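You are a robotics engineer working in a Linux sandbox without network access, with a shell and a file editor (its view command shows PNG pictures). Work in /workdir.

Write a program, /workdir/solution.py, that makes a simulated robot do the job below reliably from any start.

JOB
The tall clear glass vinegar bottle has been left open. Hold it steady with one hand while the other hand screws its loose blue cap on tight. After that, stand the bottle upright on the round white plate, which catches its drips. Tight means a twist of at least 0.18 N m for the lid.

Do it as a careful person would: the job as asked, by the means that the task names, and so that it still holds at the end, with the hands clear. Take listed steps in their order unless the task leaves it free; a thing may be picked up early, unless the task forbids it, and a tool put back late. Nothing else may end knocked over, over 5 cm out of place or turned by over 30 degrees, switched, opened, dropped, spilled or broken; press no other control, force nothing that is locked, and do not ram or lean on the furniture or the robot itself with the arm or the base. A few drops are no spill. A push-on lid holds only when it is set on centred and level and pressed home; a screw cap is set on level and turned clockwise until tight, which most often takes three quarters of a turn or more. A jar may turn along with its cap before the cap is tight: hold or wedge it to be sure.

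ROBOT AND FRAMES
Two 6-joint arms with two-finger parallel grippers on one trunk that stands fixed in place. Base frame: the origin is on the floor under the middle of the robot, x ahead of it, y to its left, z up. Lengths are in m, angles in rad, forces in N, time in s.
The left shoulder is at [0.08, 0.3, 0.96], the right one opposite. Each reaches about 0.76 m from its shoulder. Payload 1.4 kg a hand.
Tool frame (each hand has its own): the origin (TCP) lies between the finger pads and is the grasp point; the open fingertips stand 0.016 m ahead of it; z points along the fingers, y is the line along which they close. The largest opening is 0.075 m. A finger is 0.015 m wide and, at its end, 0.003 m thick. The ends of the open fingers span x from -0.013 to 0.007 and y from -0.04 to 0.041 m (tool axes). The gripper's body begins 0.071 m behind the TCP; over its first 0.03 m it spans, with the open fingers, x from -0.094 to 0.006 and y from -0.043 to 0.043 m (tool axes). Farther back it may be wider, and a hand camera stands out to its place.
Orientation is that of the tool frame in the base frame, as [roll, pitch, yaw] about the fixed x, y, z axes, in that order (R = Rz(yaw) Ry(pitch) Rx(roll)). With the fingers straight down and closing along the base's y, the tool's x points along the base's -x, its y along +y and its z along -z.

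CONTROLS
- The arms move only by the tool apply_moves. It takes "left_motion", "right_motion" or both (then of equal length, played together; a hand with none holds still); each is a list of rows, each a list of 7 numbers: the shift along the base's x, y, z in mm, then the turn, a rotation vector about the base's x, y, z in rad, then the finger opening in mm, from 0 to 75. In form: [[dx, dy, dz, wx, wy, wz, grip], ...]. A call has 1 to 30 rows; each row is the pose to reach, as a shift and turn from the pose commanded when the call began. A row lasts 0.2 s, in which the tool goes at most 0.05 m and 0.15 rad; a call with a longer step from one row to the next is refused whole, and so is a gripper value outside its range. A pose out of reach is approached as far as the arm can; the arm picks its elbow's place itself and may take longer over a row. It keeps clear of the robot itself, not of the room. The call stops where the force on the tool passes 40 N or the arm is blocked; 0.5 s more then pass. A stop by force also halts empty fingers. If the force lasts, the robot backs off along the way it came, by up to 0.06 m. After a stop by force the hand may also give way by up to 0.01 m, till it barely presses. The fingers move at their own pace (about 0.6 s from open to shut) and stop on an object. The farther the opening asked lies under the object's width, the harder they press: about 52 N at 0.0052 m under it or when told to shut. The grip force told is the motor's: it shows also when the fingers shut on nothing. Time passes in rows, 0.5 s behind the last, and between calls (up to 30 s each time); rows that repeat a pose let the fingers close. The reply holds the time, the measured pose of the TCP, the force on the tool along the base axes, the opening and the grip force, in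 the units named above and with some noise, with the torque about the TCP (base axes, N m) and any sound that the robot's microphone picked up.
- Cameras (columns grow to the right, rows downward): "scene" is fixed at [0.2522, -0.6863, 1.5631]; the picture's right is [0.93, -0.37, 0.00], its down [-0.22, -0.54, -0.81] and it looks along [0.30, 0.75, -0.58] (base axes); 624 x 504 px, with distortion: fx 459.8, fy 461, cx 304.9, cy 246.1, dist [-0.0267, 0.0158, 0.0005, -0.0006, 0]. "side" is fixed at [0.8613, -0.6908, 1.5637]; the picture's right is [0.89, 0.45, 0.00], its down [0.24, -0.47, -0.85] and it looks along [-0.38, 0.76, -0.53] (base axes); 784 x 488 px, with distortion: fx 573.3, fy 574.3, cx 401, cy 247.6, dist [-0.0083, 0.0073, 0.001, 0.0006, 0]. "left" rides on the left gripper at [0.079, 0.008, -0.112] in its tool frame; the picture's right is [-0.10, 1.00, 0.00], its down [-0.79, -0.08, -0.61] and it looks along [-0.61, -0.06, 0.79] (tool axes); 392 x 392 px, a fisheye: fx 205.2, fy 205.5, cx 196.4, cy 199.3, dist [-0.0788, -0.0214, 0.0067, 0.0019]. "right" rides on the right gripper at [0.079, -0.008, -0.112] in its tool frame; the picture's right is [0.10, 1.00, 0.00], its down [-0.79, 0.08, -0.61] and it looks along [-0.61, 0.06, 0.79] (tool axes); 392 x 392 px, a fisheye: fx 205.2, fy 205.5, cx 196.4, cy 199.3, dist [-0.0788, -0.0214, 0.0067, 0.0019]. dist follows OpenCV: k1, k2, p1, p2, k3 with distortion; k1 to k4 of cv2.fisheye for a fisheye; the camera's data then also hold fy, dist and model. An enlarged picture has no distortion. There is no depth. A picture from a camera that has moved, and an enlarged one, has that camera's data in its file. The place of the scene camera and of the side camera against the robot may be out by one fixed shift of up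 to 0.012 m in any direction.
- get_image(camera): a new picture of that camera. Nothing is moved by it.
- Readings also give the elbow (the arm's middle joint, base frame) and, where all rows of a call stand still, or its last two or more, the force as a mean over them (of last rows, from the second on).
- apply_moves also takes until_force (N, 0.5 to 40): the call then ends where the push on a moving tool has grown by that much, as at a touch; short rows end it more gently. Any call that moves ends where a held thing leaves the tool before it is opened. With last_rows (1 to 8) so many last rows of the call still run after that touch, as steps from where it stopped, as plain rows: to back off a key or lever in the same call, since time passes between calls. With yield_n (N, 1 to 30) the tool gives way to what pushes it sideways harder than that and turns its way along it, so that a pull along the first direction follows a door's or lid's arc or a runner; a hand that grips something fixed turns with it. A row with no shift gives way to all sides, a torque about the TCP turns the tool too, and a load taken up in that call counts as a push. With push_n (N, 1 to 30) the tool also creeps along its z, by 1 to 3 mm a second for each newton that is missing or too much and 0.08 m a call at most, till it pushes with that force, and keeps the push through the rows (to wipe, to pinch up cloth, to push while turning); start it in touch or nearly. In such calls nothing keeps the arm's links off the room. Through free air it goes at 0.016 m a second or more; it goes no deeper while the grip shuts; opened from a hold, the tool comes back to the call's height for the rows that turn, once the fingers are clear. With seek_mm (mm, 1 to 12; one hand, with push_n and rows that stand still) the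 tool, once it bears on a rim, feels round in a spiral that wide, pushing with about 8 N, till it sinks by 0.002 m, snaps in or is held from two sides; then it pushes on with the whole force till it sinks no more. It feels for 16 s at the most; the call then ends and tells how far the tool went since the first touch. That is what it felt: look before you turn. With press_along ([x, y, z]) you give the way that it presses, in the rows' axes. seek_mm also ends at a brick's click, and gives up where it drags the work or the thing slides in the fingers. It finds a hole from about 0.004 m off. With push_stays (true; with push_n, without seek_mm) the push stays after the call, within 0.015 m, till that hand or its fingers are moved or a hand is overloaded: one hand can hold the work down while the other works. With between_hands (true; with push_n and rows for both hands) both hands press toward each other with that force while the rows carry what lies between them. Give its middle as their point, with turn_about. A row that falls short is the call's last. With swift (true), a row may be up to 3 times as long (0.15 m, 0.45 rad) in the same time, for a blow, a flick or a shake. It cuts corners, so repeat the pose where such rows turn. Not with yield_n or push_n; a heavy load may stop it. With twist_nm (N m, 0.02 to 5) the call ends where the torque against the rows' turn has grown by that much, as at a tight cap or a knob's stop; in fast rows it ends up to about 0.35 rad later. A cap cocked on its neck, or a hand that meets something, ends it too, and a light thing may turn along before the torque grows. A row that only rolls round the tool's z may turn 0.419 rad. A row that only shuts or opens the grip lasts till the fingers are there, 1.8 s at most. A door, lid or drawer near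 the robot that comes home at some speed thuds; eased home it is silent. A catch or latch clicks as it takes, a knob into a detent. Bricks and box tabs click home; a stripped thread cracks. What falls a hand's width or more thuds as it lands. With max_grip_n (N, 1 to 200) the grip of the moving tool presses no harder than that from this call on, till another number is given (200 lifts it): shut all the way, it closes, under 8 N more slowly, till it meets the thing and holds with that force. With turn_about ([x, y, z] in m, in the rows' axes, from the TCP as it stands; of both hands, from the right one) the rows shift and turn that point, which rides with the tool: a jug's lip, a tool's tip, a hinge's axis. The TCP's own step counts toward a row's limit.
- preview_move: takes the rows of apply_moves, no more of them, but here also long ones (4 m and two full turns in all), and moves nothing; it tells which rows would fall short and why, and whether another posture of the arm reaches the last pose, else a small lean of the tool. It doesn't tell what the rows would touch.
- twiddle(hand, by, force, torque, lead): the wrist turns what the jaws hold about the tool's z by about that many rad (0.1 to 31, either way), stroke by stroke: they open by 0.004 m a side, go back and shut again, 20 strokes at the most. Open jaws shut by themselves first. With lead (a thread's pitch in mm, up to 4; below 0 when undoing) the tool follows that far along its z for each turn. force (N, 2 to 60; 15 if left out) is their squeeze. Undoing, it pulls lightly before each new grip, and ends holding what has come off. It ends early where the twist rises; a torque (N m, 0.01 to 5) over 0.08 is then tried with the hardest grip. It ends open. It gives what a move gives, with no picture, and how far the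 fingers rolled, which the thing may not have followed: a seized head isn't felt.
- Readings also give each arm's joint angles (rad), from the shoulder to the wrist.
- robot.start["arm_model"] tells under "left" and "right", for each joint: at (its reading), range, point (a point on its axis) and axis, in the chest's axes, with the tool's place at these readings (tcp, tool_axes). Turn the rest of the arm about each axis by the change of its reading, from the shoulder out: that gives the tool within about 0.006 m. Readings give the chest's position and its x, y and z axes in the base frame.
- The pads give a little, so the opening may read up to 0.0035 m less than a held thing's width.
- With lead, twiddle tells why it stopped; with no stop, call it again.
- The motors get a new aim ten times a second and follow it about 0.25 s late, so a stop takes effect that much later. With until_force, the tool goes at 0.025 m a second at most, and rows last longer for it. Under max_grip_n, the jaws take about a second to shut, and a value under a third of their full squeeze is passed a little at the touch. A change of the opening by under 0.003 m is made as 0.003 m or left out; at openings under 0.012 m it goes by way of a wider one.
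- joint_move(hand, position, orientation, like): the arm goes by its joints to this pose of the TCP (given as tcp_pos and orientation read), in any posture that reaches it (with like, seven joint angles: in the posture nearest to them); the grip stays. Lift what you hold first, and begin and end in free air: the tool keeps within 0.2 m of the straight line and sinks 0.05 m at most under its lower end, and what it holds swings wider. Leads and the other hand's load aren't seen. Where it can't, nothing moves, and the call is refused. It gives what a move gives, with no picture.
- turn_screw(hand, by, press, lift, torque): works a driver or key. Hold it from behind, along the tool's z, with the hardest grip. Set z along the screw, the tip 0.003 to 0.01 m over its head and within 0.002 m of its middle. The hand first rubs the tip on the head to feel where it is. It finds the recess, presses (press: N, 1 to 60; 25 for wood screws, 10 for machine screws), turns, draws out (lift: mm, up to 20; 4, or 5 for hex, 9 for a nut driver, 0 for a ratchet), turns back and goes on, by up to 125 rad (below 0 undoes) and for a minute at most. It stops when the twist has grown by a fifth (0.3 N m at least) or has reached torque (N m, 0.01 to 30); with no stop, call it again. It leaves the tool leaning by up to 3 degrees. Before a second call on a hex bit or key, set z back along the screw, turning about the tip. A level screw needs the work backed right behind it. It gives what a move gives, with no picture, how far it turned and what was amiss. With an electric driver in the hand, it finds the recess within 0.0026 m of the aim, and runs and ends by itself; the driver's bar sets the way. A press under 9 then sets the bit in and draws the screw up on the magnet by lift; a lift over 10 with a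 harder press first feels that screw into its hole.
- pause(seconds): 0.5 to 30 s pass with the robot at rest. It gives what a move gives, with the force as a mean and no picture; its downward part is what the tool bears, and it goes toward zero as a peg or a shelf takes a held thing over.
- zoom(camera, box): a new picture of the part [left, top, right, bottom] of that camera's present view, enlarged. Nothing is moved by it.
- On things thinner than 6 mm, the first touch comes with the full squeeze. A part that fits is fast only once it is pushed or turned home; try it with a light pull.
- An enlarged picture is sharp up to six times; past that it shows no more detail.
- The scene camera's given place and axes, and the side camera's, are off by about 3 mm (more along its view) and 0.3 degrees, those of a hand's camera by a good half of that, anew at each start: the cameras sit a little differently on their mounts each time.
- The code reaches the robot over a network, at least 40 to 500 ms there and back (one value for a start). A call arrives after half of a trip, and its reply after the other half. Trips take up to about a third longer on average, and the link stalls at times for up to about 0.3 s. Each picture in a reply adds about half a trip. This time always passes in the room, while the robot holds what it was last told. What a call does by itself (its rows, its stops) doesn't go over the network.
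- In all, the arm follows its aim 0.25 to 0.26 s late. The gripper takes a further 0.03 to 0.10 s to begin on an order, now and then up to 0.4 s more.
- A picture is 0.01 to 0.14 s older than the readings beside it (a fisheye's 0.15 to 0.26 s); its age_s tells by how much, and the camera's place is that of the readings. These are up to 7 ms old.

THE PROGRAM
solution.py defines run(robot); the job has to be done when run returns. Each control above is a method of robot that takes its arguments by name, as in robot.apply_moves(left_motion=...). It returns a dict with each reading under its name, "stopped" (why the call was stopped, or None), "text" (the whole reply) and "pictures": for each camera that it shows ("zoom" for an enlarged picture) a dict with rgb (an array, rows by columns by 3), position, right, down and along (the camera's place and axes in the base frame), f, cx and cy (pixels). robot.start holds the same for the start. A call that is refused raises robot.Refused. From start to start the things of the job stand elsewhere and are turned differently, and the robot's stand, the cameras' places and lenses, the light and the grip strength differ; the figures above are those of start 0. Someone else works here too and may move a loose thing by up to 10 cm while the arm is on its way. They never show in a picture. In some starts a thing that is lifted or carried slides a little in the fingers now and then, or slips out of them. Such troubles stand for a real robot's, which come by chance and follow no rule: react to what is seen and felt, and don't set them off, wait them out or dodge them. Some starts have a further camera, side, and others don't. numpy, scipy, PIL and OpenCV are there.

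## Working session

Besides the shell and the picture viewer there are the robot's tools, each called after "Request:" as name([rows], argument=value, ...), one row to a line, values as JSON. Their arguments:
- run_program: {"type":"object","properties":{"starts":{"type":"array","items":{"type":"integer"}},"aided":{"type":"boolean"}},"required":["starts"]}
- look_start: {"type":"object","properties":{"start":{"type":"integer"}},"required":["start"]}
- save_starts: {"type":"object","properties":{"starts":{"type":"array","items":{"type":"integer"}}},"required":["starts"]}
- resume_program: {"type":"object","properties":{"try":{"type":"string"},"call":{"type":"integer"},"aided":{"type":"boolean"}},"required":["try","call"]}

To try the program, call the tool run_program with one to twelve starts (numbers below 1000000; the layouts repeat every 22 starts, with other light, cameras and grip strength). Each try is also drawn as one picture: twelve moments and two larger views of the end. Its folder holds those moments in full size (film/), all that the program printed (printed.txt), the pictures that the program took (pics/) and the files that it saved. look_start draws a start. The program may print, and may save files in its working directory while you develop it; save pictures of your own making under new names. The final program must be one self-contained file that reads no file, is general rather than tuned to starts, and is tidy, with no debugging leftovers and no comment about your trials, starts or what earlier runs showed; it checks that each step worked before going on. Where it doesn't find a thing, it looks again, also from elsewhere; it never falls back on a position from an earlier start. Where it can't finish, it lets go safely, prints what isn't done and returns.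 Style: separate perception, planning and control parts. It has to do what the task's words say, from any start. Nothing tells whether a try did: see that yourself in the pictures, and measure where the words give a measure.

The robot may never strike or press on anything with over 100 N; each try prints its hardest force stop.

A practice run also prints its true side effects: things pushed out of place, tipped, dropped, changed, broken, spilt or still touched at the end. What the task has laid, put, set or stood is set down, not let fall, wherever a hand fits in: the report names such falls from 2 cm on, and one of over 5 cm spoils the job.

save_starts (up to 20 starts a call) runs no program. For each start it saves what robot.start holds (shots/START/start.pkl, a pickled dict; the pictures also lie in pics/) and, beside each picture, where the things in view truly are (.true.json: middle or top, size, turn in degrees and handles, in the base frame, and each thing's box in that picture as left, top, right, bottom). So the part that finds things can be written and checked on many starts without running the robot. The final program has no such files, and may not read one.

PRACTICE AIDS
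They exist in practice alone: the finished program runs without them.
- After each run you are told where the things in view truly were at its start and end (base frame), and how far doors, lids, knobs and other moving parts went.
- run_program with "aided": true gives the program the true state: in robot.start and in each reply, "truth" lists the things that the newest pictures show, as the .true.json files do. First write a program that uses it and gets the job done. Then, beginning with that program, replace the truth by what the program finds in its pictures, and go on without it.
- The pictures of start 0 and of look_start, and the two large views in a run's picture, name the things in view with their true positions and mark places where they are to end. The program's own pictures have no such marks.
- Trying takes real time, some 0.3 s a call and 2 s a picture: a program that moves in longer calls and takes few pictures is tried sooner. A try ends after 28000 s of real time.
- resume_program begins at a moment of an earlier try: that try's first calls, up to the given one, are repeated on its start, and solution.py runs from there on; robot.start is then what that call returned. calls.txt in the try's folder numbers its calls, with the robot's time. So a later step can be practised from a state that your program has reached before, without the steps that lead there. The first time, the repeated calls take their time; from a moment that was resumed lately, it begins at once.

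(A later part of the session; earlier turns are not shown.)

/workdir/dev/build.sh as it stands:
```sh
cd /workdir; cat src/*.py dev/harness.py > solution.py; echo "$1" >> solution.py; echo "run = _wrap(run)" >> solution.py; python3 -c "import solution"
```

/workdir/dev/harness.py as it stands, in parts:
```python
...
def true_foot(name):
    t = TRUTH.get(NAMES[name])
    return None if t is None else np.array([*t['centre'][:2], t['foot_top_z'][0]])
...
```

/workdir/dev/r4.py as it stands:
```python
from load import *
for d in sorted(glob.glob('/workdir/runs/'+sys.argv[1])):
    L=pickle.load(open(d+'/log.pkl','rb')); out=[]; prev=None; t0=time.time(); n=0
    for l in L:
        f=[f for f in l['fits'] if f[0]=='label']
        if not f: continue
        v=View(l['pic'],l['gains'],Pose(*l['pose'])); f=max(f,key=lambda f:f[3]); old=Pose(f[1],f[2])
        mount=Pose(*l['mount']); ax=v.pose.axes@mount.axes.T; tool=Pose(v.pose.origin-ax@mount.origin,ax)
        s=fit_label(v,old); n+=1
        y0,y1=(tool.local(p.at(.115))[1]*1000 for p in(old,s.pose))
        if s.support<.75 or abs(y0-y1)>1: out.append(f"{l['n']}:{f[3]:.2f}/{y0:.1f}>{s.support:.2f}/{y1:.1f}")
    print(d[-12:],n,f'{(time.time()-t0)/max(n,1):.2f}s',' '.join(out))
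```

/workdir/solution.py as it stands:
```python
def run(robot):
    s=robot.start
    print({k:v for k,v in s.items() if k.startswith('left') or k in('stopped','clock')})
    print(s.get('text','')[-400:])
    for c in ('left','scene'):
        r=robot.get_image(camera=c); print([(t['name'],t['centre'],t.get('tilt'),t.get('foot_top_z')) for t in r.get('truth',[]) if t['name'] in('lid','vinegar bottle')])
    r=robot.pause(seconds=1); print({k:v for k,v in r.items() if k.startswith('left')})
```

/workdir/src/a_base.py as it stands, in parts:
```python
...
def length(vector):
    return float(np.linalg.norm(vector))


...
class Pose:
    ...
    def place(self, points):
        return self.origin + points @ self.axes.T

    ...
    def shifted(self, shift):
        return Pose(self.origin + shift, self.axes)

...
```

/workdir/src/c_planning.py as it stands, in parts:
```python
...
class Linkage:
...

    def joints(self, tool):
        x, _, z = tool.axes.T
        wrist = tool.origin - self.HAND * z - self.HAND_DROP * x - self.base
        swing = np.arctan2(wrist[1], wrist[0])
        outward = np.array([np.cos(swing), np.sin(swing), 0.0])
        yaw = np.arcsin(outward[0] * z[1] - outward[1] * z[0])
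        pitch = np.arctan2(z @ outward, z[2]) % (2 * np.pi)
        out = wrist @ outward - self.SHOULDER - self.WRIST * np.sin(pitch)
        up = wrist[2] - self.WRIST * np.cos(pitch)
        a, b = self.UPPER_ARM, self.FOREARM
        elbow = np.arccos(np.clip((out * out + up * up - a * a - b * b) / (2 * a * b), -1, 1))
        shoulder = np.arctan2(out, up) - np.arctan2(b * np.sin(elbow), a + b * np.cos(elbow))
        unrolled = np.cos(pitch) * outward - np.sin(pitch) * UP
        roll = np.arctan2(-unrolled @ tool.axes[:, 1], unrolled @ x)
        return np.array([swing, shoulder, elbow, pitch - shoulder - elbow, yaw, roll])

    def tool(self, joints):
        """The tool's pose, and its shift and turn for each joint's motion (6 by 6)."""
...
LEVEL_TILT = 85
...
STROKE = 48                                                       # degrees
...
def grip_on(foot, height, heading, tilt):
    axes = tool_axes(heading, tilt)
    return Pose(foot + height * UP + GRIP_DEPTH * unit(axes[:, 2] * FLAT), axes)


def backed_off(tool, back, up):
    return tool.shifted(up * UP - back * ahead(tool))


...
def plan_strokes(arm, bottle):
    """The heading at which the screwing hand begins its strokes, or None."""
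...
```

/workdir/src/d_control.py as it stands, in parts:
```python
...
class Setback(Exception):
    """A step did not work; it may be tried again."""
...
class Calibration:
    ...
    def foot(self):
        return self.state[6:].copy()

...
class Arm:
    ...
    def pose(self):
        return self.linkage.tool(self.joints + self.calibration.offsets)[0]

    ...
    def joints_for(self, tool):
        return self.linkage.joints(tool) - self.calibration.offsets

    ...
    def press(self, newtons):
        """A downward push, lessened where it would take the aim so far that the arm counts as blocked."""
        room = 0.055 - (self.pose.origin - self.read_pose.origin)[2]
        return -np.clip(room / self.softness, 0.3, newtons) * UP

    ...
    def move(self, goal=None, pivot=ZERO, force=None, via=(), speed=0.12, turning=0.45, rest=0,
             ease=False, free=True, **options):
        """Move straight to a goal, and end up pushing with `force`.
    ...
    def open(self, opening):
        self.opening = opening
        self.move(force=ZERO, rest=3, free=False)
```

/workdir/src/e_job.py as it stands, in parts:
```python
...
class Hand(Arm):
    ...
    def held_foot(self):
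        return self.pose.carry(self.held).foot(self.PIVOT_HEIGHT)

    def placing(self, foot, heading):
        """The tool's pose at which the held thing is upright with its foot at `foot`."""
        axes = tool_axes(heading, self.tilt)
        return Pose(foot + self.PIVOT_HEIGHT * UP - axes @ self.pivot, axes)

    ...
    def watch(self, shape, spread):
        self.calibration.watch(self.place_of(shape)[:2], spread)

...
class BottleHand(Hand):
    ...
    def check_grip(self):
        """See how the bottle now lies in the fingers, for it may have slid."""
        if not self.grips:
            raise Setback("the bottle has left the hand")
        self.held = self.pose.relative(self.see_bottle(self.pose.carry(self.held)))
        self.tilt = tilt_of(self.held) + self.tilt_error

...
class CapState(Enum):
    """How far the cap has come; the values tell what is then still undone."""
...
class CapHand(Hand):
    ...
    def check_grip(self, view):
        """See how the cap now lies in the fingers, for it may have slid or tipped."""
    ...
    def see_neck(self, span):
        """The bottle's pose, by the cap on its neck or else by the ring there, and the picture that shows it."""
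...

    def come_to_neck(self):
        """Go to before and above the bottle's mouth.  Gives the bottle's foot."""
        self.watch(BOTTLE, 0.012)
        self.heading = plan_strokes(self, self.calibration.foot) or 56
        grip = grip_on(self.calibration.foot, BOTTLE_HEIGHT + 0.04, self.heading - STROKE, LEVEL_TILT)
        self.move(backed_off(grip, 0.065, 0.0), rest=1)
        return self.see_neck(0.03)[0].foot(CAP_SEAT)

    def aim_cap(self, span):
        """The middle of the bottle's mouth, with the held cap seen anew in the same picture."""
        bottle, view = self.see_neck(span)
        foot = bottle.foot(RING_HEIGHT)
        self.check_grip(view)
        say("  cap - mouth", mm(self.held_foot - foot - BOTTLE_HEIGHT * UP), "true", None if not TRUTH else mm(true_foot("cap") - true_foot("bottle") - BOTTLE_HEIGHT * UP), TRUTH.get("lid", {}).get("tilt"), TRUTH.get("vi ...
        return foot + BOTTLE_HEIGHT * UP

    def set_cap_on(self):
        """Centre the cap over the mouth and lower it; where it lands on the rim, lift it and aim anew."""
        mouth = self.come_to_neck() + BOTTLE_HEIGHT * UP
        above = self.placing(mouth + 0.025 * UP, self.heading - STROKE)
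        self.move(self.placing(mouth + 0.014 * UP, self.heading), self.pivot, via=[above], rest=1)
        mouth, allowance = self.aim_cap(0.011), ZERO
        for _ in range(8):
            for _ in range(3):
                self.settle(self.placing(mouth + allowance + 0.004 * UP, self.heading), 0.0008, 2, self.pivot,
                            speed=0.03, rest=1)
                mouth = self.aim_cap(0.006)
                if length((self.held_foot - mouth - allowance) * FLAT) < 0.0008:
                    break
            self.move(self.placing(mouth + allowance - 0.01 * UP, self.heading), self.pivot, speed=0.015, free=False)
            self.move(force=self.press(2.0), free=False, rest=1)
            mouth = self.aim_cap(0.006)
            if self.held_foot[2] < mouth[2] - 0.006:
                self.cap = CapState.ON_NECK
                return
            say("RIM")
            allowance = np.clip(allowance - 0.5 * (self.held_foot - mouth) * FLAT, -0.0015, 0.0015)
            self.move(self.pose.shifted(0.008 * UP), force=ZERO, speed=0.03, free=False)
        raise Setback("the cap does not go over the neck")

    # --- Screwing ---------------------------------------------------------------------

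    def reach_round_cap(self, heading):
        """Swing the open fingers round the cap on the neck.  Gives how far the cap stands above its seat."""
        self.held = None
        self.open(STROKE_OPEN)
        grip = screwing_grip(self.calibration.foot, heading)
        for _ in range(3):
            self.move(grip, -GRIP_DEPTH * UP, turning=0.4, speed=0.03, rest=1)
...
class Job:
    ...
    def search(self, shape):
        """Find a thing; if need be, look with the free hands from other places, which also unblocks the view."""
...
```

```bash
cd /workdir/dev; python3 r4.py '019*'; python3 r4.py '020*'
```

```text
s/019_start1 23 0.06s 
/019_start10 8 0.04s 
/019_start17 15 0.02s 
s/019_start2 10 0.15s 52:0.70/-0.1>0.70/-0.1 54:0.68/-1.6>0.68/-1.6 143:0.69/-1.3>0.70/-1.3 145:0.70/-1.1>0.70/-1.1 147:0.68/-1.4>0.69/-1.5
s/019_start4 9 0.20s 54:0.64/-1.4>0.64/-1.4 56:0.72/-1.2>0.72/-1.2 58:0.72/-1.7>0.72/-1.7 147:0.74/-2.0>0.74/-2.0 149:0.73/-1.5>0.73/-1.5 151:0.72/-1.8>0.72/-1.8 162:0.73/-1.9>0.75/-1.9
s/020_start1 17 0.07s 
/020_start72 24 0.21s 56:0.57/-7.1>0.69/-2.8 58:0.46/-2.5>0.73/5.6 62:0.52/-7.5>0.78/-2.6 63:0.49/-7.3>0.78/-2.5 65:0.50/-7.9>0.78/-2.9 67:0.48/-7.4>0.72/-2.8 69:0.52/-7.5>0.69/-3.2 72:0.50/-7.5>0.72/-2.6 74:0.49/-6.2>0.75/-1.5 77:0.45/-3.3>0.70/2.6 81:0.51/-7.1>0.76/-2.5 177:0.48/-7.5>0.68/-3.4 192:0.68/-5.3>0.68/-3.2 194:0.70/-0.3>0.72/0.1 196:0.72/-1.7>0.73/-1.5 200:0.74/-1.8>0.74/-1.8 215:0.68/-2.7>0.73/2.0 217:0.70/0.7>0.71/1.2 223:0.70/-1.2>0.71/-1.4 225:0.61/-3.6>0.74/-3.0 227:0.60/-4.4>0.74/-0.3 238:0.72/-3.2>0.70/-3.1
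/020_start73 9 0.02s 
/020_start74 16 0.02s 
/020_start75 9 0.02s 
/020_start77 20 0.02s 
/020_start78 16 0.02s 
/020_start79 9 0.02s 
```

```bash
cd /workdir && sh dev/build.sh && cat > dev/sum.py <<'E'
import sys,glob,re
for d in sorted(glob.glob(f'/workdir/runs/{sys.argv[1]}_start*'),key=lambda d:int(d.split('start')[1])):
    T=open(d+'/log.txt').read().splitlines(); g=lambda k:[l for l in T if k in l]
    st=g('] stroke'); last=re.search(r'stroke (\d+) \[(.*?)\]',st[-1]) if st else None
    free=max([float(x) for l in st[:4] for x in re.search(r'\[([^\]]*)\] [-\d]',l.split('stroke')[1]).group(1).split()] or [0])
    tilts=[float(l.split('] ')[2].split()[0]) for l in T if re.search(r's\] in hand',l)]
    rg=g('regrip'); fin=g('final')
    print(d.split('/')[-1],'strokes',len(st),last and (last.group(1),last.group(2).split()[-3:]),'free',free,'rise',rg and rg[-1].split('] ')[2][:6],'rim',len(g('RIM')),'aims',len(g('cap - mouth')),'tilt',tilts and (min(tilts),max(tilts)),'sank',len(g('SANK')),'moved',len(g('MOVED')),'setb',len(g('SETBACK')),'none',len(g('NONE')),fin and fin[-1].split('final')[1])
E
python3 dev/sum.py 020
```

```text
020_start1 strokes 6 ('34', ['0.35', '0.38', '0.52']) free 0.15 rise 0.0005 rim 0 aims 5 tilt (83.9, 84.3) sank 3 moved 0 setb 0 none 2  bottle [  2.8 -13.7   0. ]
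020_start72 strokes 6 ('34', ['0.32', '0.35', '0.65']) free 0.14 rise 0.0005 rim 1 aims 6 tilt (87.6, 94.5) sank 0 moved 0 setb 2 none 5  bottle [-3.3  9.2  0. ]
020_start73 strokes 6 ('31', ['0.3', '0.3', '0.5']) free 0.11 rise 0.0004 rim 0 aims 4 tilt (85.0, 85.3) sank 0 moved 0 setb 0 none 3  bottle [-1.9 -6.9  0. ]
020_start74 strokes 6 ('34', ['0.3', '0.34', '0.48']) free 0.09 rise 0.0003 rim 0 aims 4 tilt (84.5, 85.9) sank 0 moved 0 setb 0 none 1  bottle [-2.1  0.2  0. ]
020_start75 strokes 6 ('37', ['0.33', '0.37', '0.7']) free 0.16 rise 0.0005 rim 1 aims 7 tilt (84.8, 85.4) sank 0 moved 0 setb 0 none 1  bottle [-2.9 -5.7  0. ]
020_start77 strokes 6 ('34', ['0.32', '0.32', '0.43']) free 0.11 rise 0.0004 rim 0 aims 3 tilt (84.4, 85.0) sank 0 moved 0 setb 1 none 2  bottle [ 0.3 -1.5  0. ]
020_start78 strokes 6 ('39', ['0.33', '0.3', '0.6']) free 0.12 rise 0.0004 rim 0 aims 4 tilt (83.9, 84.2) sank 0 moved 0 setb 0 none 6  bottle [ 0.8 -5.9  0. ]
020_start79 strokes 6 ('36', ['0.28', '0.34', '0.56']) free 0.1 rise 0.0004 rim 0 aims 3 tilt (84.1, 85.0) sank 0 moved 0 setb 0 none 4  bottle [ 0.8 -4.3  0. ]
```

Request:
run_program(starts=[80,81,82,83,84,85,86,87,88,89,90,91], aided=true)

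```text
start 80: the program ran to its end; ended at 198 s after 173 calls; force stops 0; side effects: none; picture: runs/023_start80/film.png
truly, at the start (base frame, m): vinegar bottle middle [0.51, -0.033, 1.026], turned -167.0 degrees; side plate middle [0.578, 0.192, 0.92], turned -80.0 degrees; lid middle [0.59, -0.13, 0.919], turned -90.0 degrees; sink plug middle [0.79, -0.15, 0.924], turned -90.0 degrees; pan cupboard door middle [0.515, 0.129, 0.51], turned to 0.0 degrees (shut 0.0, open 108.0); dish cloth middle [0.837, 0.305, 0.916], its own corners [[0.782, 0.204, 0.913], [0.786, 0.204, 0.919], [0.788, 0.404, 0.919], [0.784, 0.404, 0.913]], 52% lying open
truly, at the end (base frame, m): vinegar bottle middle [0.575, 0.185, 1.033], turned -161.0 degrees; side plate middle [0.578, 0.192, 0.92], turned -81.0 degrees; lid middle [0.575, 0.185, 1.144], turned 71.0 degrees
truly, parts that move: pan cupboard door turns from 0 (shut) to 108 (open) degrees: 0 at the start, 0 to 0 on the way, 0 at the end; right hot plate heat dial turns from 210 (shut) to 0 (open) degrees: 210 at the start, 210 to 210 on the way, 210 at the end; left hot plate heat dial turns from 210 (shut) to 0 (open) degrees: 210 at the start, 210 to 210 on the way, 210 at the end
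Done: the cap is tight and the bottle stands on the plate.

start 81: the program ran to its end; ended at 240 s after 182 calls; force stops 0; side effects: none; picture: runs/023_start81/film.png
truly, at the start (base frame, m): vinegar bottle middle [0.681, -0.096, 1.026], turned -156.0 degrees; side plate middle [0.621, 0.22, 0.92], turned -146.0 degrees; lid middle [0.64, -0.18, 0.919], turned -90.0 degrees
truly, at the end (base frame, m): vinegar bottle middle [0.62, 0.214, 1.033], turned -167.0 degrees; side plate middle [0.621, 0.22, 0.92], turned -146.0 degrees; lid middle [0.62, 0.214, 1.144], turned 70.0 degrees
truly, parts that move: right hot plate heat dial turns from 210 (shut) to 0 (open) degrees: 210 at the start, 210 to 210 on the way, 210 at the end; left hot plate heat dial turns from 210 (shut) to 0 (open) degrees: 210 at the start, 210 to 210 on the way, 210 at the end; soap dispenser pump slides from 0 (shut) to 13 (open) mm: -0 at the start, -0 to -0 on the way, -0 at the end
Done: the cap is tight and the bottle stands on the plate.

start 82: the program ran to its end; ended at 229 s after 186 calls; force stops 0; side effects: none; picture: runs/023_start82/film.png
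truly, at the start (base frame, m): vinegar bottle middle [0.639, -0.049, 1.026], turned -89.0 degrees; side plate middle [0.657, 0.135, 0.92], turned 177.0 degrees; lid middle [0.69, -0.18, 0.919], turned -90.0 degrees
truly, at the end (base frame, m): vinegar bottle middle [0.659, 0.136, 1.033], turned -97.0 degrees; side plate middle [0.657, 0.135, 0.92], turned 177.0 degrees; lid middle [0.659, 0.136, 1.144], turned 55.0 degrees
truly, parts that move: right hot plate heat dial turns from 210 (shut) to 0 (open) degrees: 210 at the start, 210 to 210 on the way, 210 at the end; left hot plate heat dial turns from 210 (shut) to 0 (open) degrees: 210 at the start, 210 to 210 on the way, 210 at the end
Done: the cap is tight and the bottle stands on the plate.

start 83: the program ran to its end; ended at 231 s after 181 calls; force stops 0; side effects: none; picture: runs/023_start83/film.png
truly, at the start (base frame, m): vinegar bottle middle [0.734, 0.002, 1.026], turned -153.0 degrees; side plate middle [0.626, 0.25, 0.92], turned 55.0 degrees; lid middle [0.64, -0.18, 0.919], turned -90.0 degrees
truly, at the end (base frame, m): vinegar bottle middle [0.616, 0.24, 1.033], turned -174.0 degrees; side plate middle [0.626, 0.25, 0.92], turned 55.0 degrees; lid middle [0.616, 0.24, 1.144], turned 69.0 degrees
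truly, parts that move: right hot plate heat dial turns from 210 (shut) to 0 (open) degrees: 210 at the start, 210 to 210 on the way, 210 at the end; left hot plate heat dial turns from 210 (shut) to 0 (open) degrees: 210 at the start, 210 to 210 on the way, 210 at the end; soap dispenser pump slides from 0 (shut) to 13 (open) mm: -0 at the start, -0 to -0 on the way, -0 at the end
Done: the cap is tight and the bottle stands on the plate.

start 84: the program ran to its end; ended at 282 s after 190 calls; force stops 0; side effects: none; picture: runs/023_start84/film.png
truly, at the start (base frame, m): vinegar bottle middle [0.713, -0.062, 1.026], turned -73.0 degrees; side plate middle [0.635, 0.167, 0.92], turned 94.0 degrees; lid middle [0.64, -0.18, 0.919], turned -90.0 degrees
truly, at the end (base frame, m): vinegar bottle middle [0.632, 0.161, 1.033], turned -93.0 degrees; side plate middle [0.635, 0.167, 0.92], turned 94.0 degrees; lid middle [0.632, 0.161, 1.144], turned 65.0 degrees
truly, parts that move: right hot plate heat dial turns from 210 (shut) to 0 (open) degrees: 210 at the start, 210 to 210 on the way, 210 at the end; left hot plate heat dial turns from 210 (shut) to 0 (open) degrees: 210 at the start, 210 to 210 on the way, 210 at the end; soap dispenser pump slides from 0 (shut) to 13 (open) mm: -0 at the start, -0 to -0 on the way, -0 at the end
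Done: the cap is tight and the bottle stands on the plate.

start 85: the program ran to its end; ended at 247 s after 215 calls; force stops 0; side effects: none; picture: runs/023_start85/film.png
truly, at the start (base frame, m): vinegar bottle middle [0.702, -0.039, 1.026], turned -13.0 degrees; side plate middle [0.683, 0.228, 0.92], turned 131.0 degrees; lid middle [0.69, -0.13, 0.919], turned -90.0 degrees
truly, at the end (base frame, m): vinegar bottle middle [0.678, 0.223, 1.033], turned -28.0 degrees; side plate middle [0.683, 0.228, 0.92], turned 131.0 degrees; lid middle [0.678, 0.223, 1.144], turned 66.0 degrees
truly, parts that move: right hot plate heat dial turns from 210 (shut) to 0 (open) degrees: 210 at the start, 210 to 210 on the way, 210 at the end; left hot plate heat dial turns from 210 (shut) to 0 (open) degrees: 210 at the start, 210 to 210 on the way, 210 at the end
Setback: the right hand lost sight of the cap.
Done: the cap is tight and the bottle stands on the plate.

start 86: the program ran to its end; ended at 225 s after 165 calls; force stops 0; side effects: none; picture: runs/023_start86/film.png
truly, at the start (base frame, m): vinegar bottle middle [0.602, -0.077, 1.026], turned -101.0 degrees; side plate middle [0.588, 0.129, 0.92], turned -24.0 degrees; lid middle [0.59, -0.23, 0.919], turned -90.0 degrees; sink plug middle [0.79, -0.25, 0.924], turned -90.0 degrees; tea towel middle [0.781, 0.37, 0.697], its own corners [[0.626, 0.359, 0.583], [0.921, 0.359, 0.576], [0.928, 0.379, 0.593], [0.634, 0.379, 0.588]], 6% lying open
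truly, at the end (base frame, m): vinegar bottle middle [0.587, 0.125, 1.033], turned -101.0 degrees; side plate middle [0.588, 0.129, 0.92], turned -24.0 degrees; lid middle [0.587, 0.125, 1.144], turned 66.0 degrees
truly, parts that move: right hot plate heat dial turns from 210 (shut) to 0 (open) degrees: 210 at the start, 210 to 210 on the way, 210 at the end; left hot plate heat dial turns from 210 (shut) to 0 (open) degrees: 210 at the start, 210 to 210 on the way, 210 at the end
Done: the cap is tight and the bottle stands on the plate.

start 87: the program ran to its end; ended at 324 s after 534 calls; force stops 0; side effects: vinegar/cap on the floor; picture: runs/023_start87/film.png
truly, at the start (base frame, m): vinegar bottle middle [0.628, -0.092, 1.026], turned -161.0 degrees; side plate middle [0.688, 0.252, 0.92], turned -104.0 degrees; lid middle [0.69, -0.18, 0.919], turned -90.0 degrees
truly, at the end (base frame, m): vinegar bottle middle [0.641, -0.106, 1.026], turned -147.0 degrees; side plate middle [0.688, 0.252, 0.92], turned -104.0 degrees
truly, parts that move: right hot plate heat dial turns from 210 (shut) to 0 (open) degrees: 210 at the start, 210 to 210 on the way, 210 at the end
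Setback: the bottle's capped neck is not seen.
Setback: the cap is not found.
Setback: the cap is not found.
Setback: the cap is not found.
Setback: the cap is not found.
Setback: the cap is not found.
Setback: the cap is not found.
Setback: the cap is not found.
Not done: the cap is not on the bottle and the bottle is not known to stand on the plate.

start 88: the program ran to its end; ended at 488 s after 359 calls; force stops 0; side effects: none; picture: runs/023_start88/film.png
truly, at the start (base frame, m): vinegar bottle middle [0.607, -0.009, 1.026], turned -33.0 degrees; side plate middle [0.63, 0.262, 0.92], turned 33.0 degrees; lid middle [0.64, -0.18, 0.919], turned -90.0 degrees
truly, at the end (base frame, m): vinegar bottle middle [0.629, 0.262, 1.033], turned -26.0 degrees; side plate middle [0.63, 0.262, 0.92], turned 33.0 degrees; lid middle [0.629, 0.262, 1.144], turned 72.0 degrees
truly, parts that move: right hot plate heat dial turns from 210 (shut) to 0 (open) degrees: 210 at the start, 210 to 210 on the way, 210 at the end; left hot plate heat dial turns from 210 (shut) to 0 (open) degrees: 210 at the start, 210 to 210 on the way, 210 at the end
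Setback: the left hand stopped in row 8 (left hand): the held thing left the tool; the commanded pose is now the measured one.
Setback: the left hand stopped in row 8 (left hand): the held thing left the tool; the commanded pose is now the measured one.
Setback: the left hand stopped in row 8 (left hand): the held thing left the tool; the commanded pose is now the measured one.
Setback: the left hand stopped in row 9 (left hand): the held thing left the tool; the commanded pose is now the measured one.
Setback: the left hand stopped in row 7 (left hand): the held thing left the tool; the commanded pose is now the measured one.
Done: the cap is tight and the bottle stands on the plate.

start 89: the program ran to its end; ended at 227 s after 199 calls; force stops 0; side effects: none; picture: runs/023_start89/film.png
truly, at the start (base frame, m): vinegar bottle middle [0.685, -0.051, 1.026], turned 15.0 degrees; side plate middle [0.689, 0.167, 0.92], turned 27.0 degrees; lid middle [0.69, -0.18, 0.919], turned -90.0 degrees
truly, at the end (base frame, m): vinegar bottle middle [0.704, 0.148, 1.033], turned 5.0 degrees; side plate middle [0.689, 0.167, 0.92], turned 27.0 degrees; lid middle [0.704, 0.148, 1.144], turned 60.0 degrees
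truly, parts that move: right hot plate heat dial turns from 210 (shut) to 0 (open) degrees: 210 at the start, 210 to 210 on the way, 210 at the end; left hot plate heat dial turns from 210 (shut) to 0 (open) degrees: 210 at the start, 210 to 210 on the way, 210 at the end
Done: the cap is tight and the bottle stands on the plate.

start 90: the program ran to its end; ended at 189 s after 164 calls; force stops 0; side effects: none; picture: runs/023_start90/film.png
truly, at the start (base frame, m): vinegar bottle middle [0.572, -0.11, 1.026], turned 64.0 degrees; side plate middle [0.631, 0.134, 0.92], turned -40.0 degrees; lid middle [0.64, -0.23, 0.919], turned -90.0 degrees; sink plug middle [0.84, -0.25, 0.924], turned -90.0 degrees
truly, at the end (base frame, m): vinegar bottle middle [0.633, 0.135, 1.033], turned 59.0 degrees; side plate middle [0.631, 0.134, 0.92], turned -40.0 degrees; lid middle [0.633, 0.135, 1.144], turned 60.0 degrees
truly, parts that move: right hot plate heat dial turns from 210 (shut) to 0 (open) degrees: 210 at the start, 210 to 210 on the way, 210 at the end; left hot plate heat dial turns from 210 (shut) to 0 (open) degrees: 210 at the start, 210 to 210 on the way, 210 at the end
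Done: the cap is tight and the bottle stands on the plate.

start 91: the program ran to its end; ended at 220 s after 155 calls; force stops 0; side effects: none; picture: runs/023_start91/film.png
truly, at the start (base frame, m): vinegar bottle middle [0.598, -0.043, 1.026], turned -158.0 degrees; side plate middle [0.658, 0.151, 0.92], turned 168.0 degrees; lid middle [0.64, -0.18, 0.919], turned -90.0 degrees
truly, at the end (base frame, m): vinegar bottle middle [0.654, 0.147, 1.033], turned -158.0 degrees; side plate middle [0.658, 0.151, 0.92], turned 168.0 degrees; lid middle [0.654, 0.147, 1.144], turned 65.0 degrees
truly, parts that move: right hot plate heat dial turns from 210 (shut) to 0 (open) degrees: 210 at the start, 210 to 210 on the way, 210 at the end; left hot plate heat dial turns from 210 (shut) to 0 (open) degrees: 210 at the start, 210 to 210 on the way, 210 at the end
Done: the cap is tight and the bottle stands on the plate.
```

```bash
cd /workdir && python3 dev/sum.py 023; cut -c1-200 runs/023_start87/log.txt | grep "^\[" | grep -v "learn misfit\|bottle in hand" | sed -n '/clasp/,$p' | head -60
```

```text
023_start80 strokes 6 ('34', ['0.3', '0.31', '0.64']) free 0.14 rise 0.0003 rim 0 aims 5 tilt (84.2, 84.3) sank 0 moved 0 setb 0 none 2  bottle [-3.5 -8.6  0. ]
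023_start81 strokes 6 ('34', ['0.34', '0.28', '0.53']) free 0.1 rise 0.0002 rim 0 aims 3 tilt (84.8, 85.6) sank 0 moved 0 setb 0 none 3  bottle [-0.7 -5.4  0. ]
023_start82 strokes 6 ('32', ['0.31', '0.22', '0.56']) free 0.12 rise 0.0005 rim 0 aims 5 tilt (84.0, 89.5) sank 0 moved 0 setb 0 none 1  bottle [ 0.5 -1.7  0. ]
023_start83 strokes 6 ('34', ['0.3', '0.32', '0.42']) free 0.14 rise 0.0001 rim 0 aims 5 tilt (83.7, 84.2) sank 0 moved 0 setb 0 none 4  bottle [-8.5 -9.7  0. ]
023_start84 strokes 6 ('34', ['0.29', '0.34', '0.59']) free 0.12 rise 0.0006 rim 1 aims 7 tilt (84.9, 85.1) sank 0 moved 0 setb 0 none 0  bottle [-3.9 -7.4  0. ]
023_start85 strokes 6 ('37', ['0.3', '0.34', '0.66']) free 0.15 rise 0.0009 rim 1 aims 6 tilt (84.6, 84.9) sank 0 moved 0 setb 1 none 2  bottle [-2.1 -2.9  0. ]
023_start86 strokes 6 ('36', ['0.3', '0.38', '0.47']) free 0.1 rise 0.0003 rim 0 aims 5 tilt (84.9, 85.1) sank 0 moved 0 setb 0 none 3  bottle [-1.9 -3.1  0. ]
023_start87 strokes 1 ('48', ['0.04', '0.03', '0.03']) free 0.05 rise [] rim 0 aims 5 tilt (86.0, 93.7) sank 0 moved 0 setb 8 none 79 []
023_start88 strokes 6 ('36', ['0.31', '0.29', '0.65']) free 0.12 rise 0.0004 rim 1 aims 7 tilt (85.1, 85.7) sank 0 moved 0 setb 5 none 29  bottle [-1.7 -2.2  0. ]
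023_start89 strokes 6 ('36', ['0.33', '0.36', '0.58']) free 0.12 rise 0.0004 rim 1 aims 9 tilt (83.8, 84.9) sank 3 moved 0 setb 0 none 2  bottle [ 13.6 -20.7   0. ]
023_start90 strokes 6 ('37', ['0.33', '0.32', '0.57']) free 0.15 rise 0.0004 rim 0 aims 4 tilt (85.1, 85.7) sank 0 moved 0 setb 0 none 4  bottle [ 1.5 -0.   0. ]
023_start91 strokes 6 ('39', ['0.3', '0.43', '0.56']) free 0.12 rise 0.0003 rim 0 aims 3 tilt (84.9, 85.9) sank 0 moved 0 setb 0 none 3  bottle [-3.9 -3.7  0. ]
[58 54s] clasp -50.0 84.0 0.0636 57.0 tilt 84.20049990914481 1.7185209618600936 bias [-8.2  1.8  0. ]
[61 57s] find right cap [ 0.6294 -0.2786  0.9109] lean [1.9 1.4] q 0.87 off [ 0.7  1.  -1.1] err [ 5.4 -3.6  0.9]
[64 64s] pinch 0.03 16.1
[66 67s] in hand [13.  -0.1 -5.4] 86.0 [0.3 1.1] 0.9 0.03
[68 70s] ring 0.98
[70 74s] ring 0.19
[71 74s] ring 0.74
[71 74s] in hand [10.5 -0.8 -8. ] 87.0 [0.1 3.2] 0.69 0.0294
[71 74s]   cap - mouth [32.   9.2 -5.6] true [ 31.   3. -13.] 10 0
[74 79s] ring 0.12
[75 79s] ring 0.74
[75 79s] in hand [10.5 -0.9 -8.1] 87.9 [-1.4  3.3] 0.58 0.0294
[75 79s]   cap - mouth [29.5  7.  -3.5] true [ 23.   0. -10.] 9 3
[78 83s] ring 0.15
[79 83s] ring 0.7
[79 83s] in hand [ 13.1  -0.9 -11.4] 92.0 [3.2 4.4] 0.8 0.0294
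[79 83s]   cap - mouth [27.3  3.1 -4.2] true [11. -1. -6.] 7 10
[82 87s] ring 0.38
[83 87s] ring 0.68
[83 87s] in hand [ 13.9  -0.7 -11.8] 93.7 [1.2 3. ] 0.85 0.0294
[83 87s]   cap - mouth [25.8  4.2  2.1] true [ 3.  2. -0.] 4 14
[86 92s] ring 0.0
[87 92s] ring 0.85
[87 92s] in hand [12.4 -0.7 -6.5] 92.9 [10.3  0.2] 0.55 0.0294
[87 92s]   cap - mouth [-93.6 -39.2 -22.8] true [-100.  -18.  -25.] 6 14
[93 103s] stroke 48 [0.   0.05 0.04 0.02 0.04 0.03 0.03] 0.04 -0.02 0.0294
[94 105s] SOUND thud, thud
[96 110s] capped neck 0.0
[97 110s] capped neck 0.53
[97 110s] SETBACK solution.py", line 1723, in carry_on
[105 118s] find scene cap NONE
[110 118s] find side cap NONE
[117 124s] find scene cap NONE
[122 124s] find side cap NONE
[127 124s] find right cap NONE
[133 131s] find scene cap NONE
[138 131s] find side cap NONE
[143 131s] find right cap NONE
[149 138s] find scene cap NONE
[154 138s] find side cap NONE
[159 138s] find right cap NONE
[159 138s] SETBACK Traceback (most recent call last):
[166 146s] find scene cap NONE
[171 146s] find side cap NONE
[178 152s] find scene cap NONE
[183 152s] find side cap NONE
[188 152s] find right cap NONE
[194 159s] find scene cap NONE
[199 159s] find side cap NONE
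[204 159s] find right cap NONE
[210 166s] find scene cap NONE
[215 166s] find side cap NONE
[220 166s] find right cap NONE
[220 166s] SETBACK Traceback (most recent call last):
[227 174s] find scene cap NONE
[232 174s] find side cap NONE
[239 180s] find scene cap NONE
[244 180s] find side cap NONE
[249 180s] find right cap NONE
[255 187s] find scene cap NONE
```

```bash
cd /workdir && cut -c1-200 runs/023_start88/log.txt | grep "^\[" | grep "clasp\|STOPPED\|carry\|bottle in hand" | cut -c1-170 | tail -45; grep -B1 -A1 "^$(grep STOPPED runs/023_start88/log.txt | head -1 | cut -c2-4) " runs/023_start88/moves.txt
```

```text
[55 69s] bottle in hand [ 2.  -0.1 -2.9] [-1.2  1.7] 0.88 foot [ 0.6018 -0.0095  0.9147] true [ 0.607 -0.009  0.91 ] 0
[55 69s] clasp -50.0 84.0 0.0634 51.7 tilt 83.9273643306981 2.1039653180601476 bias [ 1.4 -0.5  0. ]
[164 229s] bottle in hand [ 1.7 -0.4 -3. ] [-1.4  1.8] 0.9 foot [ 0.6026 -0.0084  0.9142] true [ 0.609 -0.008  0.91 ] 0
[165 241s] STOPPED stopped in row 8 (left hand): the held thing left the tool; the commanded pose is now the measured one | 0.0304 52.3 0.0563 0.2  position: [0.0001, 0.0
[179 264s] bottle in hand [-2.5  1.4 30.5] [-1.4  1.7] 0.89 foot [ 0.598  -0.0048  0.9148] true [ 0.603 -0.005  0.91 ] 0
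[181 267s] bottle in hand [ 1.9  0.5 -4.4] [-1.3  1.7] 0.89 foot [ 0.5983 -0.0047  0.9143] true [ 0.603 -0.005  0.91 ] 0
[183 270s] bottle in hand [ 2.  -0.4 -4.7] [-1.3  1.5] 0.87 foot [ 0.5979 -0.0052  0.9145] true [ 0.603 -0.006  0.91 ] 0
[183 270s] clasp -50.0 84.0 0.0634 51.8 tilt 84.17659934676333 1.9750437068463356 bias [2.  0.8 0. ]
[198 270s] bottle in hand [ 2.  -0.5 -4.5] [-1.3  1.5] 0.88 foot [ 0.598  -0.0054  0.9145] true [ 0.603 -0.006  0.91 ] 0
[199 283s] carry [ 0.2  0.5 -6.9] 4.0 lead [ 2.5 -2.7 48.5] [ 3.  -2.8 50.8] 8.4
[200 283s] bottle in hand [ 1.8 -0.2 -4.6] [-0.5  1.2] 0.89 foot [ 0.5984 -0.0046  0.9424] true [ 0.603 -0.006  0.935] 1
[201 286s] carry [ 1.1  0.5 -3.5] 4.4 lead [ 1.5 -2.7 50. ] [ 1.9 -2.8 52.3] 8.9
[202 286s] bottle in hand [ 2.3 -1.2 -4.1] [-1.   1.5] 0.87 foot [ 0.5986 -0.0058  0.945 ] true [ 0.603 -0.007  0.938] 1
[203 289s] STOPPED stopped in row 8 (left hand): the held thing left the tool; the commanded pose is now the measured one | 0.0274 51.8 0.0563 0.0  position: [0.0001, 0.0
[220 316s] bottle in hand [-5.3 -1.  30.1] [-1.7  1.7] 0.89 foot [0.6202 0.0491 0.915 ] true [0.625 0.048 0.91 ] 0
[223 320s] bottle in hand [ 2.3 -0.7 -4.5] [-1.3  1.5] 0.91 foot [0.6202 0.0489 0.9141] true [0.625 0.048 0.91 ] 0
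[225 324s] bottle in hand [ 0.2 -0.1 -3.7] [-1.4  1.6] 0.9 foot [0.6205 0.0488 0.9141] true [0.625 0.048 0.91 ] 0
[225 324s] clasp -46.0 84.0 0.0634 52.1 tilt 83.65319139209916 2.115312886815616 bias [ 2.  -0.2  0. ]
[239 324s] bottle in hand [ 0.1 -0.1 -3.5] [-1.4  1.5] 0.91 foot [0.6206 0.0487 0.9141] true [0.625 0.048 0.91 ] 0
[240 336s] STOPPED stopped in row 8 (left hand): the held thing left the tool; the commanded pose is now the measured one | 0.0286 52.2 0.0563 0.0  position: [0.0001, 0.0
[254 359s] bottle in hand [-4.3 -1.9 31. ] [-1.5  1.5] 0.89 foot [0.6272 0.0526 0.9144] true [0.632 0.051 0.91 ] 0
[257 363s] bottle in hand [ 2.1 -0.4 -5. ] [-1.3  1.4] 0.86 foot [0.6277 0.0534 0.9148] true [0.632 0.051 0.91 ] 0
[259 366s] bottle in hand [ 1.6 -0.6 -5.3] [-1.4  1.5] 0.88 foot [0.6273 0.0538 0.9149] true [0.632 0.051 0.91 ] 0
[259 366s] clasp -46.0 84.0 0.0634 52.1 tilt 84.18597353468228 2.0461523026430513 bias [1.9 0.6 0. ]
[273 366s] bottle in hand [ 1.7 -0.5 -5.3] [-1.4  1.6] 0.86 foot [0.6273 0.0539 0.9148] true [0.632 0.051 0.91 ] 0
[274 378s] STOPPED stopped in row 9 (left hand): the held thing left the tool; the commanded pose is now the measured one | 0.0281 51.6 0.0563 0.1 on: [0.0001, 0.0001, 0.
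[288 401s] bottle in hand [-4.   1.1 30.9] [-1.5  1.5] 0.91 foot [0.6342 0.0577 0.9146] true [0.639 0.056 0.91 ] 0
[290 403s] bottle in hand [ 1.3  0.2 -3.9] [-1.5  1.5] 0.91 foot [0.6344 0.0575 0.9143] true [0.639 0.056 0.91 ] 0
[292 407s] bottle in hand [ 1.4 -0.3 -3.8] [-1.4  1.4] 0.9 foot [0.6343 0.0573 0.9143] true [0.639 0.056 0.91 ] 0
[292 407s] clasp -42.0 84.0 0.0638 52.0 tilt 83.87511459804942 1.9723288993613437 bias [2.5 0.3 0. ]
[307 407s] bottle in hand [ 1.4 -0.2 -3.6] [-1.4  1.4] 0.9 foot [0.6345 0.0572 0.9143] true [0.639 0.056 0.91 ] 0
[308 418s] STOPPED stopped in row 7 (left hand): the held thing left the tool; the commanded pose is now the measured one | 0.0306 22.3 0.0563 0.1  position: [0.0001, 0.0
[323 443s] bottle in hand [-1.2  0.7 32.8] [-1.4  1.3] 0.91 foot [0.6297 0.0591 0.9138] true [0.635 0.058 0.91 ] 0
[326 447s] bottle in hand [ 0.2  0.7 -3.4] [-1.3  1.3] 0.92 foot [0.6302 0.0592 0.9138] true [0.635 0.058 0.91 ] 0
[328 450s] bottle in hand [ 0.2  0.1 -3.4] [-1.3  1.2] 0.93 foot [0.63   0.0588 0.9137] true [0.635 0.057 0.91 ] 0
[328 450s] clasp -42.0 84.0 0.0638 52.3 tilt 83.40742939678935 1.7259943362999621 bias [1.4 2.7 0. ]
[342 450s] bottle in hand [ 0.2  0.2 -3.2] [-1.2  1.2] 0.92 foot [0.6303 0.0587 0.9137] true [0.635 0.057 0.91 ] 0
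[343 462s] carry [3.7 0.1 5.7] 4.6 lead [-1.4 -1.7 46.9] [-0.6 -2.8 49.3] 8.8
[344 462s] bottle in hand [ 0.   0.1 -3.7] [-2.3  1.3] 0.93 foot [0.6335 0.059  0.9542] true [0.638 0.056 0.947] 1
[345 465s] carry [ 1.7  0.4 -0.7] 4.3 lead [ 0.4 -2.9 49.4] [ 1.3 -3.9 51.8] 9.3
[346 465s] bottle in hand [-0.1 -0.1 -3.8] [-1.4  1. ] 0.91 foot [0.6317 0.059  0.9477] true [0.637 0.057 0.941] 0
[347 470s] carry [0.  3.  2.8] 4.3 lead [ 3.2 -0.3 34.2] [ 4.5 -0.9 36.3] 7.9
[348 470s] bottle in hand [ 1.1 -0.1 -4.3] [-2.1  0.9] 0.88 foot [0.6232 0.2668 0.9498] true [0.629 0.263 0.946] 1
[353 477s] bottle in hand [ 0.8 -0.1 -3.8] [-1.1  0.7] 0.9 foot [0.624  0.2671 0.9182] true [0.629 0.263 0.916] 0
[355 480s] bottle in hand [ 1.7 -0.7 -3.6] [-1.2  0.4] 0.93 foot [0.6236 0.266  0.918 ] true [0.629 0.262 0.916] 0
149 229.3 right 15 [-205.704 -235.953  -70.48    -0.332    0.342   -0.839   56.   ] -> [0.3807, -0.3046, 1.1062] [-0.237, -0.417, 0.0, 1.944, 0.67, 1.052, -0.307] [2.0, 1.5, 0.6] 0.0563 0.0
165 240.9 left 11 [  5.175  -0.156 100.244  -0.071  -0.173  -0.01    0.   ] -> [0.6075, -0.0083, 1.1253] [0.4, 0.508, 0.0, 1.412, -0.375, 1.11, -0.07] [-0.5, -0.2, 0.6] 0.0304 52.3
166 242.8 right 5 [-0.021  0.577  0.036  0.002 -0.001  0.002 56.   ] -> [0.3804, -0.304, 1.1061] [-0.236, -0.419, 0.0, 1.946, 0.67, 1.052, -0.307] [-0.4, 1.1, -0.9] 0.0563 0.1
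```

```bash
cd /workdir && cut -c1-200 runs/023_start87/log.txt | sed -n '/^\[61 /,/^\[75 /p'; sed -n '/^65 /,/^76 /p' runs/023_start87/moves.txt | cut -c1-220; python3 dev/show.py 400 3 023_start87:68f,70f,71f && echo ok
```

```text
[61 57s] find right cap [ 0.6294 -0.2786  0.9109] lean [1.9 1.4] q 0.87 off [ 0.7  1.  -1.1] err [ 5.4 -3.6  0.9]
[61 57s]    learn misfit [ 1.   1.3 -1.1] [1.9 1.4] offsets [-0.2 -0.   0.  -0.4 -0.9  1.5] foot [ 0.6295 -0.2794  0.9121]
[64 64s] pinch 0.03 16.1
[66 67s] in hand [13.  -0.1 -5.4] 86.0 [0.3 1.1] 0.9 0.03
[68 70s] ring 0.98
[68 70s]    learn misfit [34.9  0.5  2.7] [-0.7  0.5] offsets [-0.1 -0.3  0.1  0.2 -0.9  1.7] foot [ 0.6616 -0.0916  0.9131]
[70 74s] ring 0.19
[71 74s] ring 0.74
[71 74s]    learn misfit [-31.4 -11.5  -3. ] [0.3 1.4] offsets [-0.1 -0.5  0.   0.1 -0.9  1.9] foot [ 0.6295 -0.1031  0.913 ]
[71 74s] in hand [10.5 -0.8 -8. ] 87.0 [0.1 3.2] 0.69 0.0294
[71 74s]   cap - mouth [32.   9.2 -5.6] true [ 31.   3. -13.] 10 0
[74 79s] ring 0.12
[75 79s] ring 0.74
65 66.6 right 7 [  2.374   0.049 108.034   0.001  -0.032  -0.      0.   ] -> [0.6335, -0.2748, 1.0138] [0.021, 0.391, 0.0, 1.946, -0.681, 1.484, -0.028] [1.3, -0.6, -3.4] 0.03 16.5
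67 69.9 right 12 [-61.169 172.533 157.457  -0.007   0.032   0.151   0.   ] -> [0.57, -0.104, 1.1828] [0.414, 0.159, 0.0, 1.539, -0.035, 1.721, -0.007] [-3.2, -1.5, -2.8] 0.0294 16.3
69 74.4 right 17 [ 92.879  15.581 -64.56    0.042   0.109   0.841   0.   ] -> [0.6657, -0.0842, 1.1453] [0.134, 0.986, 0.0, 0.356, 0.41, 0.611, -0.147] [2.4, 1.3, 3.8] 0.0294 16.5
72 77.3 right 7 [-34.915  -9.293  29.883   0.034  -0.086  -0.003   0.   ] -> [0.6461, -0.1, 1.1495] [0.117, 0.677, 0.0, 0.944, 0.059, 0.637, -0.141] [10.8, 2.2, 3.2] 0.0294 16.1
73 78.8 right 4 [-11.19    6.716   2.655   0.009   0.026   0.038   0.   ] -> [0.6432, -0.0997, 1.1495] [0.119, 0.67, 0.0, 0.949, 0.077, 0.635, -0.145] [8.7, 1.8, -0.6] 0.0294 16.4
76 82.0 right 7 [-23.538 -13.573   7.7     0.025  -0.027   0.018   0.   ] -> [0.6138, -0.109, 1.1509] [0.094, 0.545, 0.0, 1.166, -0.038, 0.565, -0.105] [11.8, 0.8, 2.9] 0.0294 15.7
ok
```

View /workdir/dev/m.png

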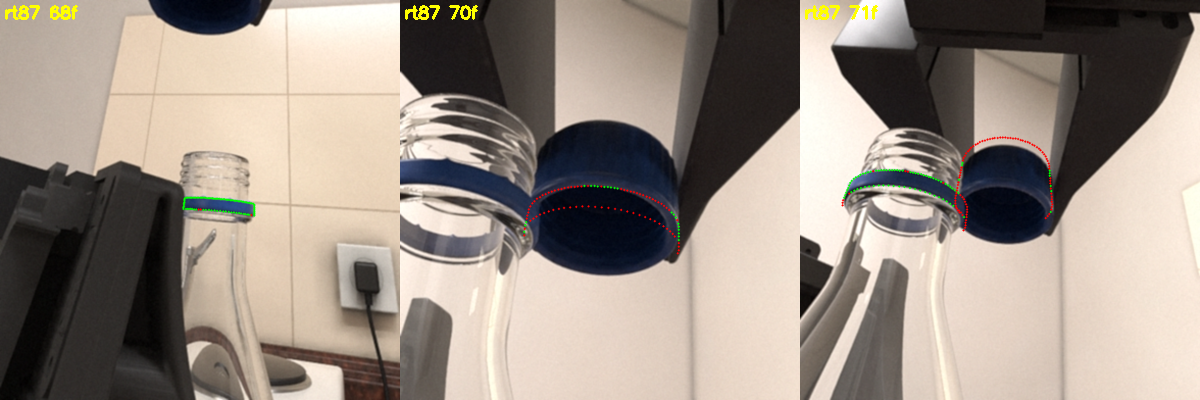

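```bash
cd /workdir && python3 - <<'E'
p='src/c_planning.py'; s=open(p).read()
s=s.replace('''    def joints(self, tool):
        x, _, z = tool.axes.T
''','''    def joints(self, tool, least_elbow=0.0):
        """The joint angles for a pose.  One that is too far is approached as nearly as `least_elbow` allows."""
        x, _, z = tool.axes.T
''')
s=s.replace('''        elbow = np.arccos(np.clip((out * out + up * up - a * a - b * b) / (2 * a * b), -1, 1))''','''        elbow = np.arccos(np.clip((out * out + up * up - a * a - b * b) / (2 * a * b), -1, np.cos(least_elbow)))''')
open(p,'w').write(s)
p='src/d_control.py'; s=open(p).read()
s=s.replace("return self.linkage.joints(tool) - self.calibration.offsets","return self.linkage.joints(tool, least_elbow=0.19) - self.calibration.offsets")
open(p,'w').write(s)

p='src/e_job.py'; s=open(p).read()
old=s[s.index('    def come_to_neck(self):'):s.index('    # --- Screwing')]
new='''    def come_to_neck(self):
        """Go to before and above the bottle's mouth.  Gives the bottle's foot."""
        self.watch(BOTTLE, 0.012)
        self.heading = plan_strokes(self, self.calibration.foot) or 56
        grip = grip_on(self.calibration.foot, BOTTLE_HEIGHT + 0.04, self.heading - STROKE / 2, LEVEL_TILT)
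        self.move(backed_off(grip, 0.055, 0.0), rest=1)
        return self.see_neck(0.03)[0].foot(CAP_SEAT)

    def aim_cap(self, span):
        """The middle of the bottle's mouth, with the held cap seen anew in the same picture."""
        bottle, view = self.see_neck(span)
        self.check_grip(view)
        mouth = bottle.foot(RING_HEIGHT) + BOTTLE_HEIGHT * UP
        say("  cap - mouth", mm(self.held_foot - mouth), "true", None if not TRUTH else mm(true_foot("cap") - true_foot("bottle") - BOTTLE_HEIGHT * UP), TRUTH.get("lid", {}).get("tilt"), TRUTH.get("vinegar bottle", {}).get("tilt"))
        return mouth

    def centre_cap(self, mouth, allowance):
        """Bring the cap to just over the mouth, staying the higher the farther aside it is.  Gives the mouth."""
        for step in range(7):
            aside = length((self.held_foot - mouth - allowance) * FLAT)
            above = self.held_foot[2] - mouth[2]
            if step and above < 0.007 and aside < 0.0008 + 0.0002 * max(step - 2, 0):
                return mouth
            height = np.clip(0.8 * aside, 0.004, 0.025)
            risen = [self.pose.shifted((height - above) * UP)] if aside > 0.004 and above < 0.004 else []
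            goal = self.placing(mouth + allowance + height * UP, self.heading)
            self.move(goal, self.pivot, via=risen, speed=0.03, rest=1)
            if length(self.pose.place(self.pivot) - goal.place(self.pivot)) > 0.0008:
                self.move(goal, self.pivot, speed=0.03, rest=1)
            mouth = self.aim_cap(0.006)
        raise Setback("the cap does not come over the bottle's mouth")

    def set_cap_on(self):
        """Centre the cap over the mouth and lower it; where it lands on the rim, lift it and aim anew."""
        mouth = self.come_to_neck() + BOTTLE_HEIGHT * UP
        self.move(self.placing(mouth + 0.024 * UP, self.heading), self.pivot, speed=0.06, rest=1)
        mouth, allowance = self.aim_cap(0.011), ZERO
        for _ in range(8):
            mouth = self.centre_cap(mouth, allowance)
            self.move(self.placing(mouth + allowance - 0.01 * UP, self.heading), self.pivot, speed=0.015, free=False)
            self.move(force=self.press(2.0), free=False, rest=1)
            mouth = self.aim_cap(0.006)
            miss = self.held_foot - mouth
            if miss[2] < -0.006 and length(miss * FLAT) < 0.003:
                self.cap = CapState.ON_NECK
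                return
            say("RIM")
            allowance = np.clip(allowance - 0.5 * miss * FLAT, -0.0015, 0.0015)
            self.move(self.pose.shifted((0.007 - miss[2]) * UP), force=ZERO, speed=0.03, free=False)
        raise Setback("the cap does not go over the neck")

'''
s=s.replace(old,new)
open(p,'w').write(s)
E
cat > solution.py <<'E'
import numpy as np
def run(robot):
    def show(r,tag):
        t=[(t['centre'],t.get('tilt')) for t in robot.get_image(camera='left').get('truth',[]) if t['name']=='vinegar bottle']
        print(tag,r['clock'],r['left_tcp_pos'],r['left_gripper_width'],r['left_gripper_force'],r['left_ft_force'],t,(r['stopped'] or '')[:60])
    for i in range(12):
        r=robot.apply_moves(left_motion=[[0.2,0,4.2,-.003,-.007,0,0],[0.4,0,8.4,-.006,-.0144,0,0]]); show(r,i)
        if r['stopped']: return
    for i in range(12):
        r=robot.apply_moves(left_motion=[[0,-2,0,0,0,0,0],[0,2*(-1)**i,0,0,0,0,0]]*3); show(r,i)
        if r['stopped']: return
E
```

```text
(no output)
```

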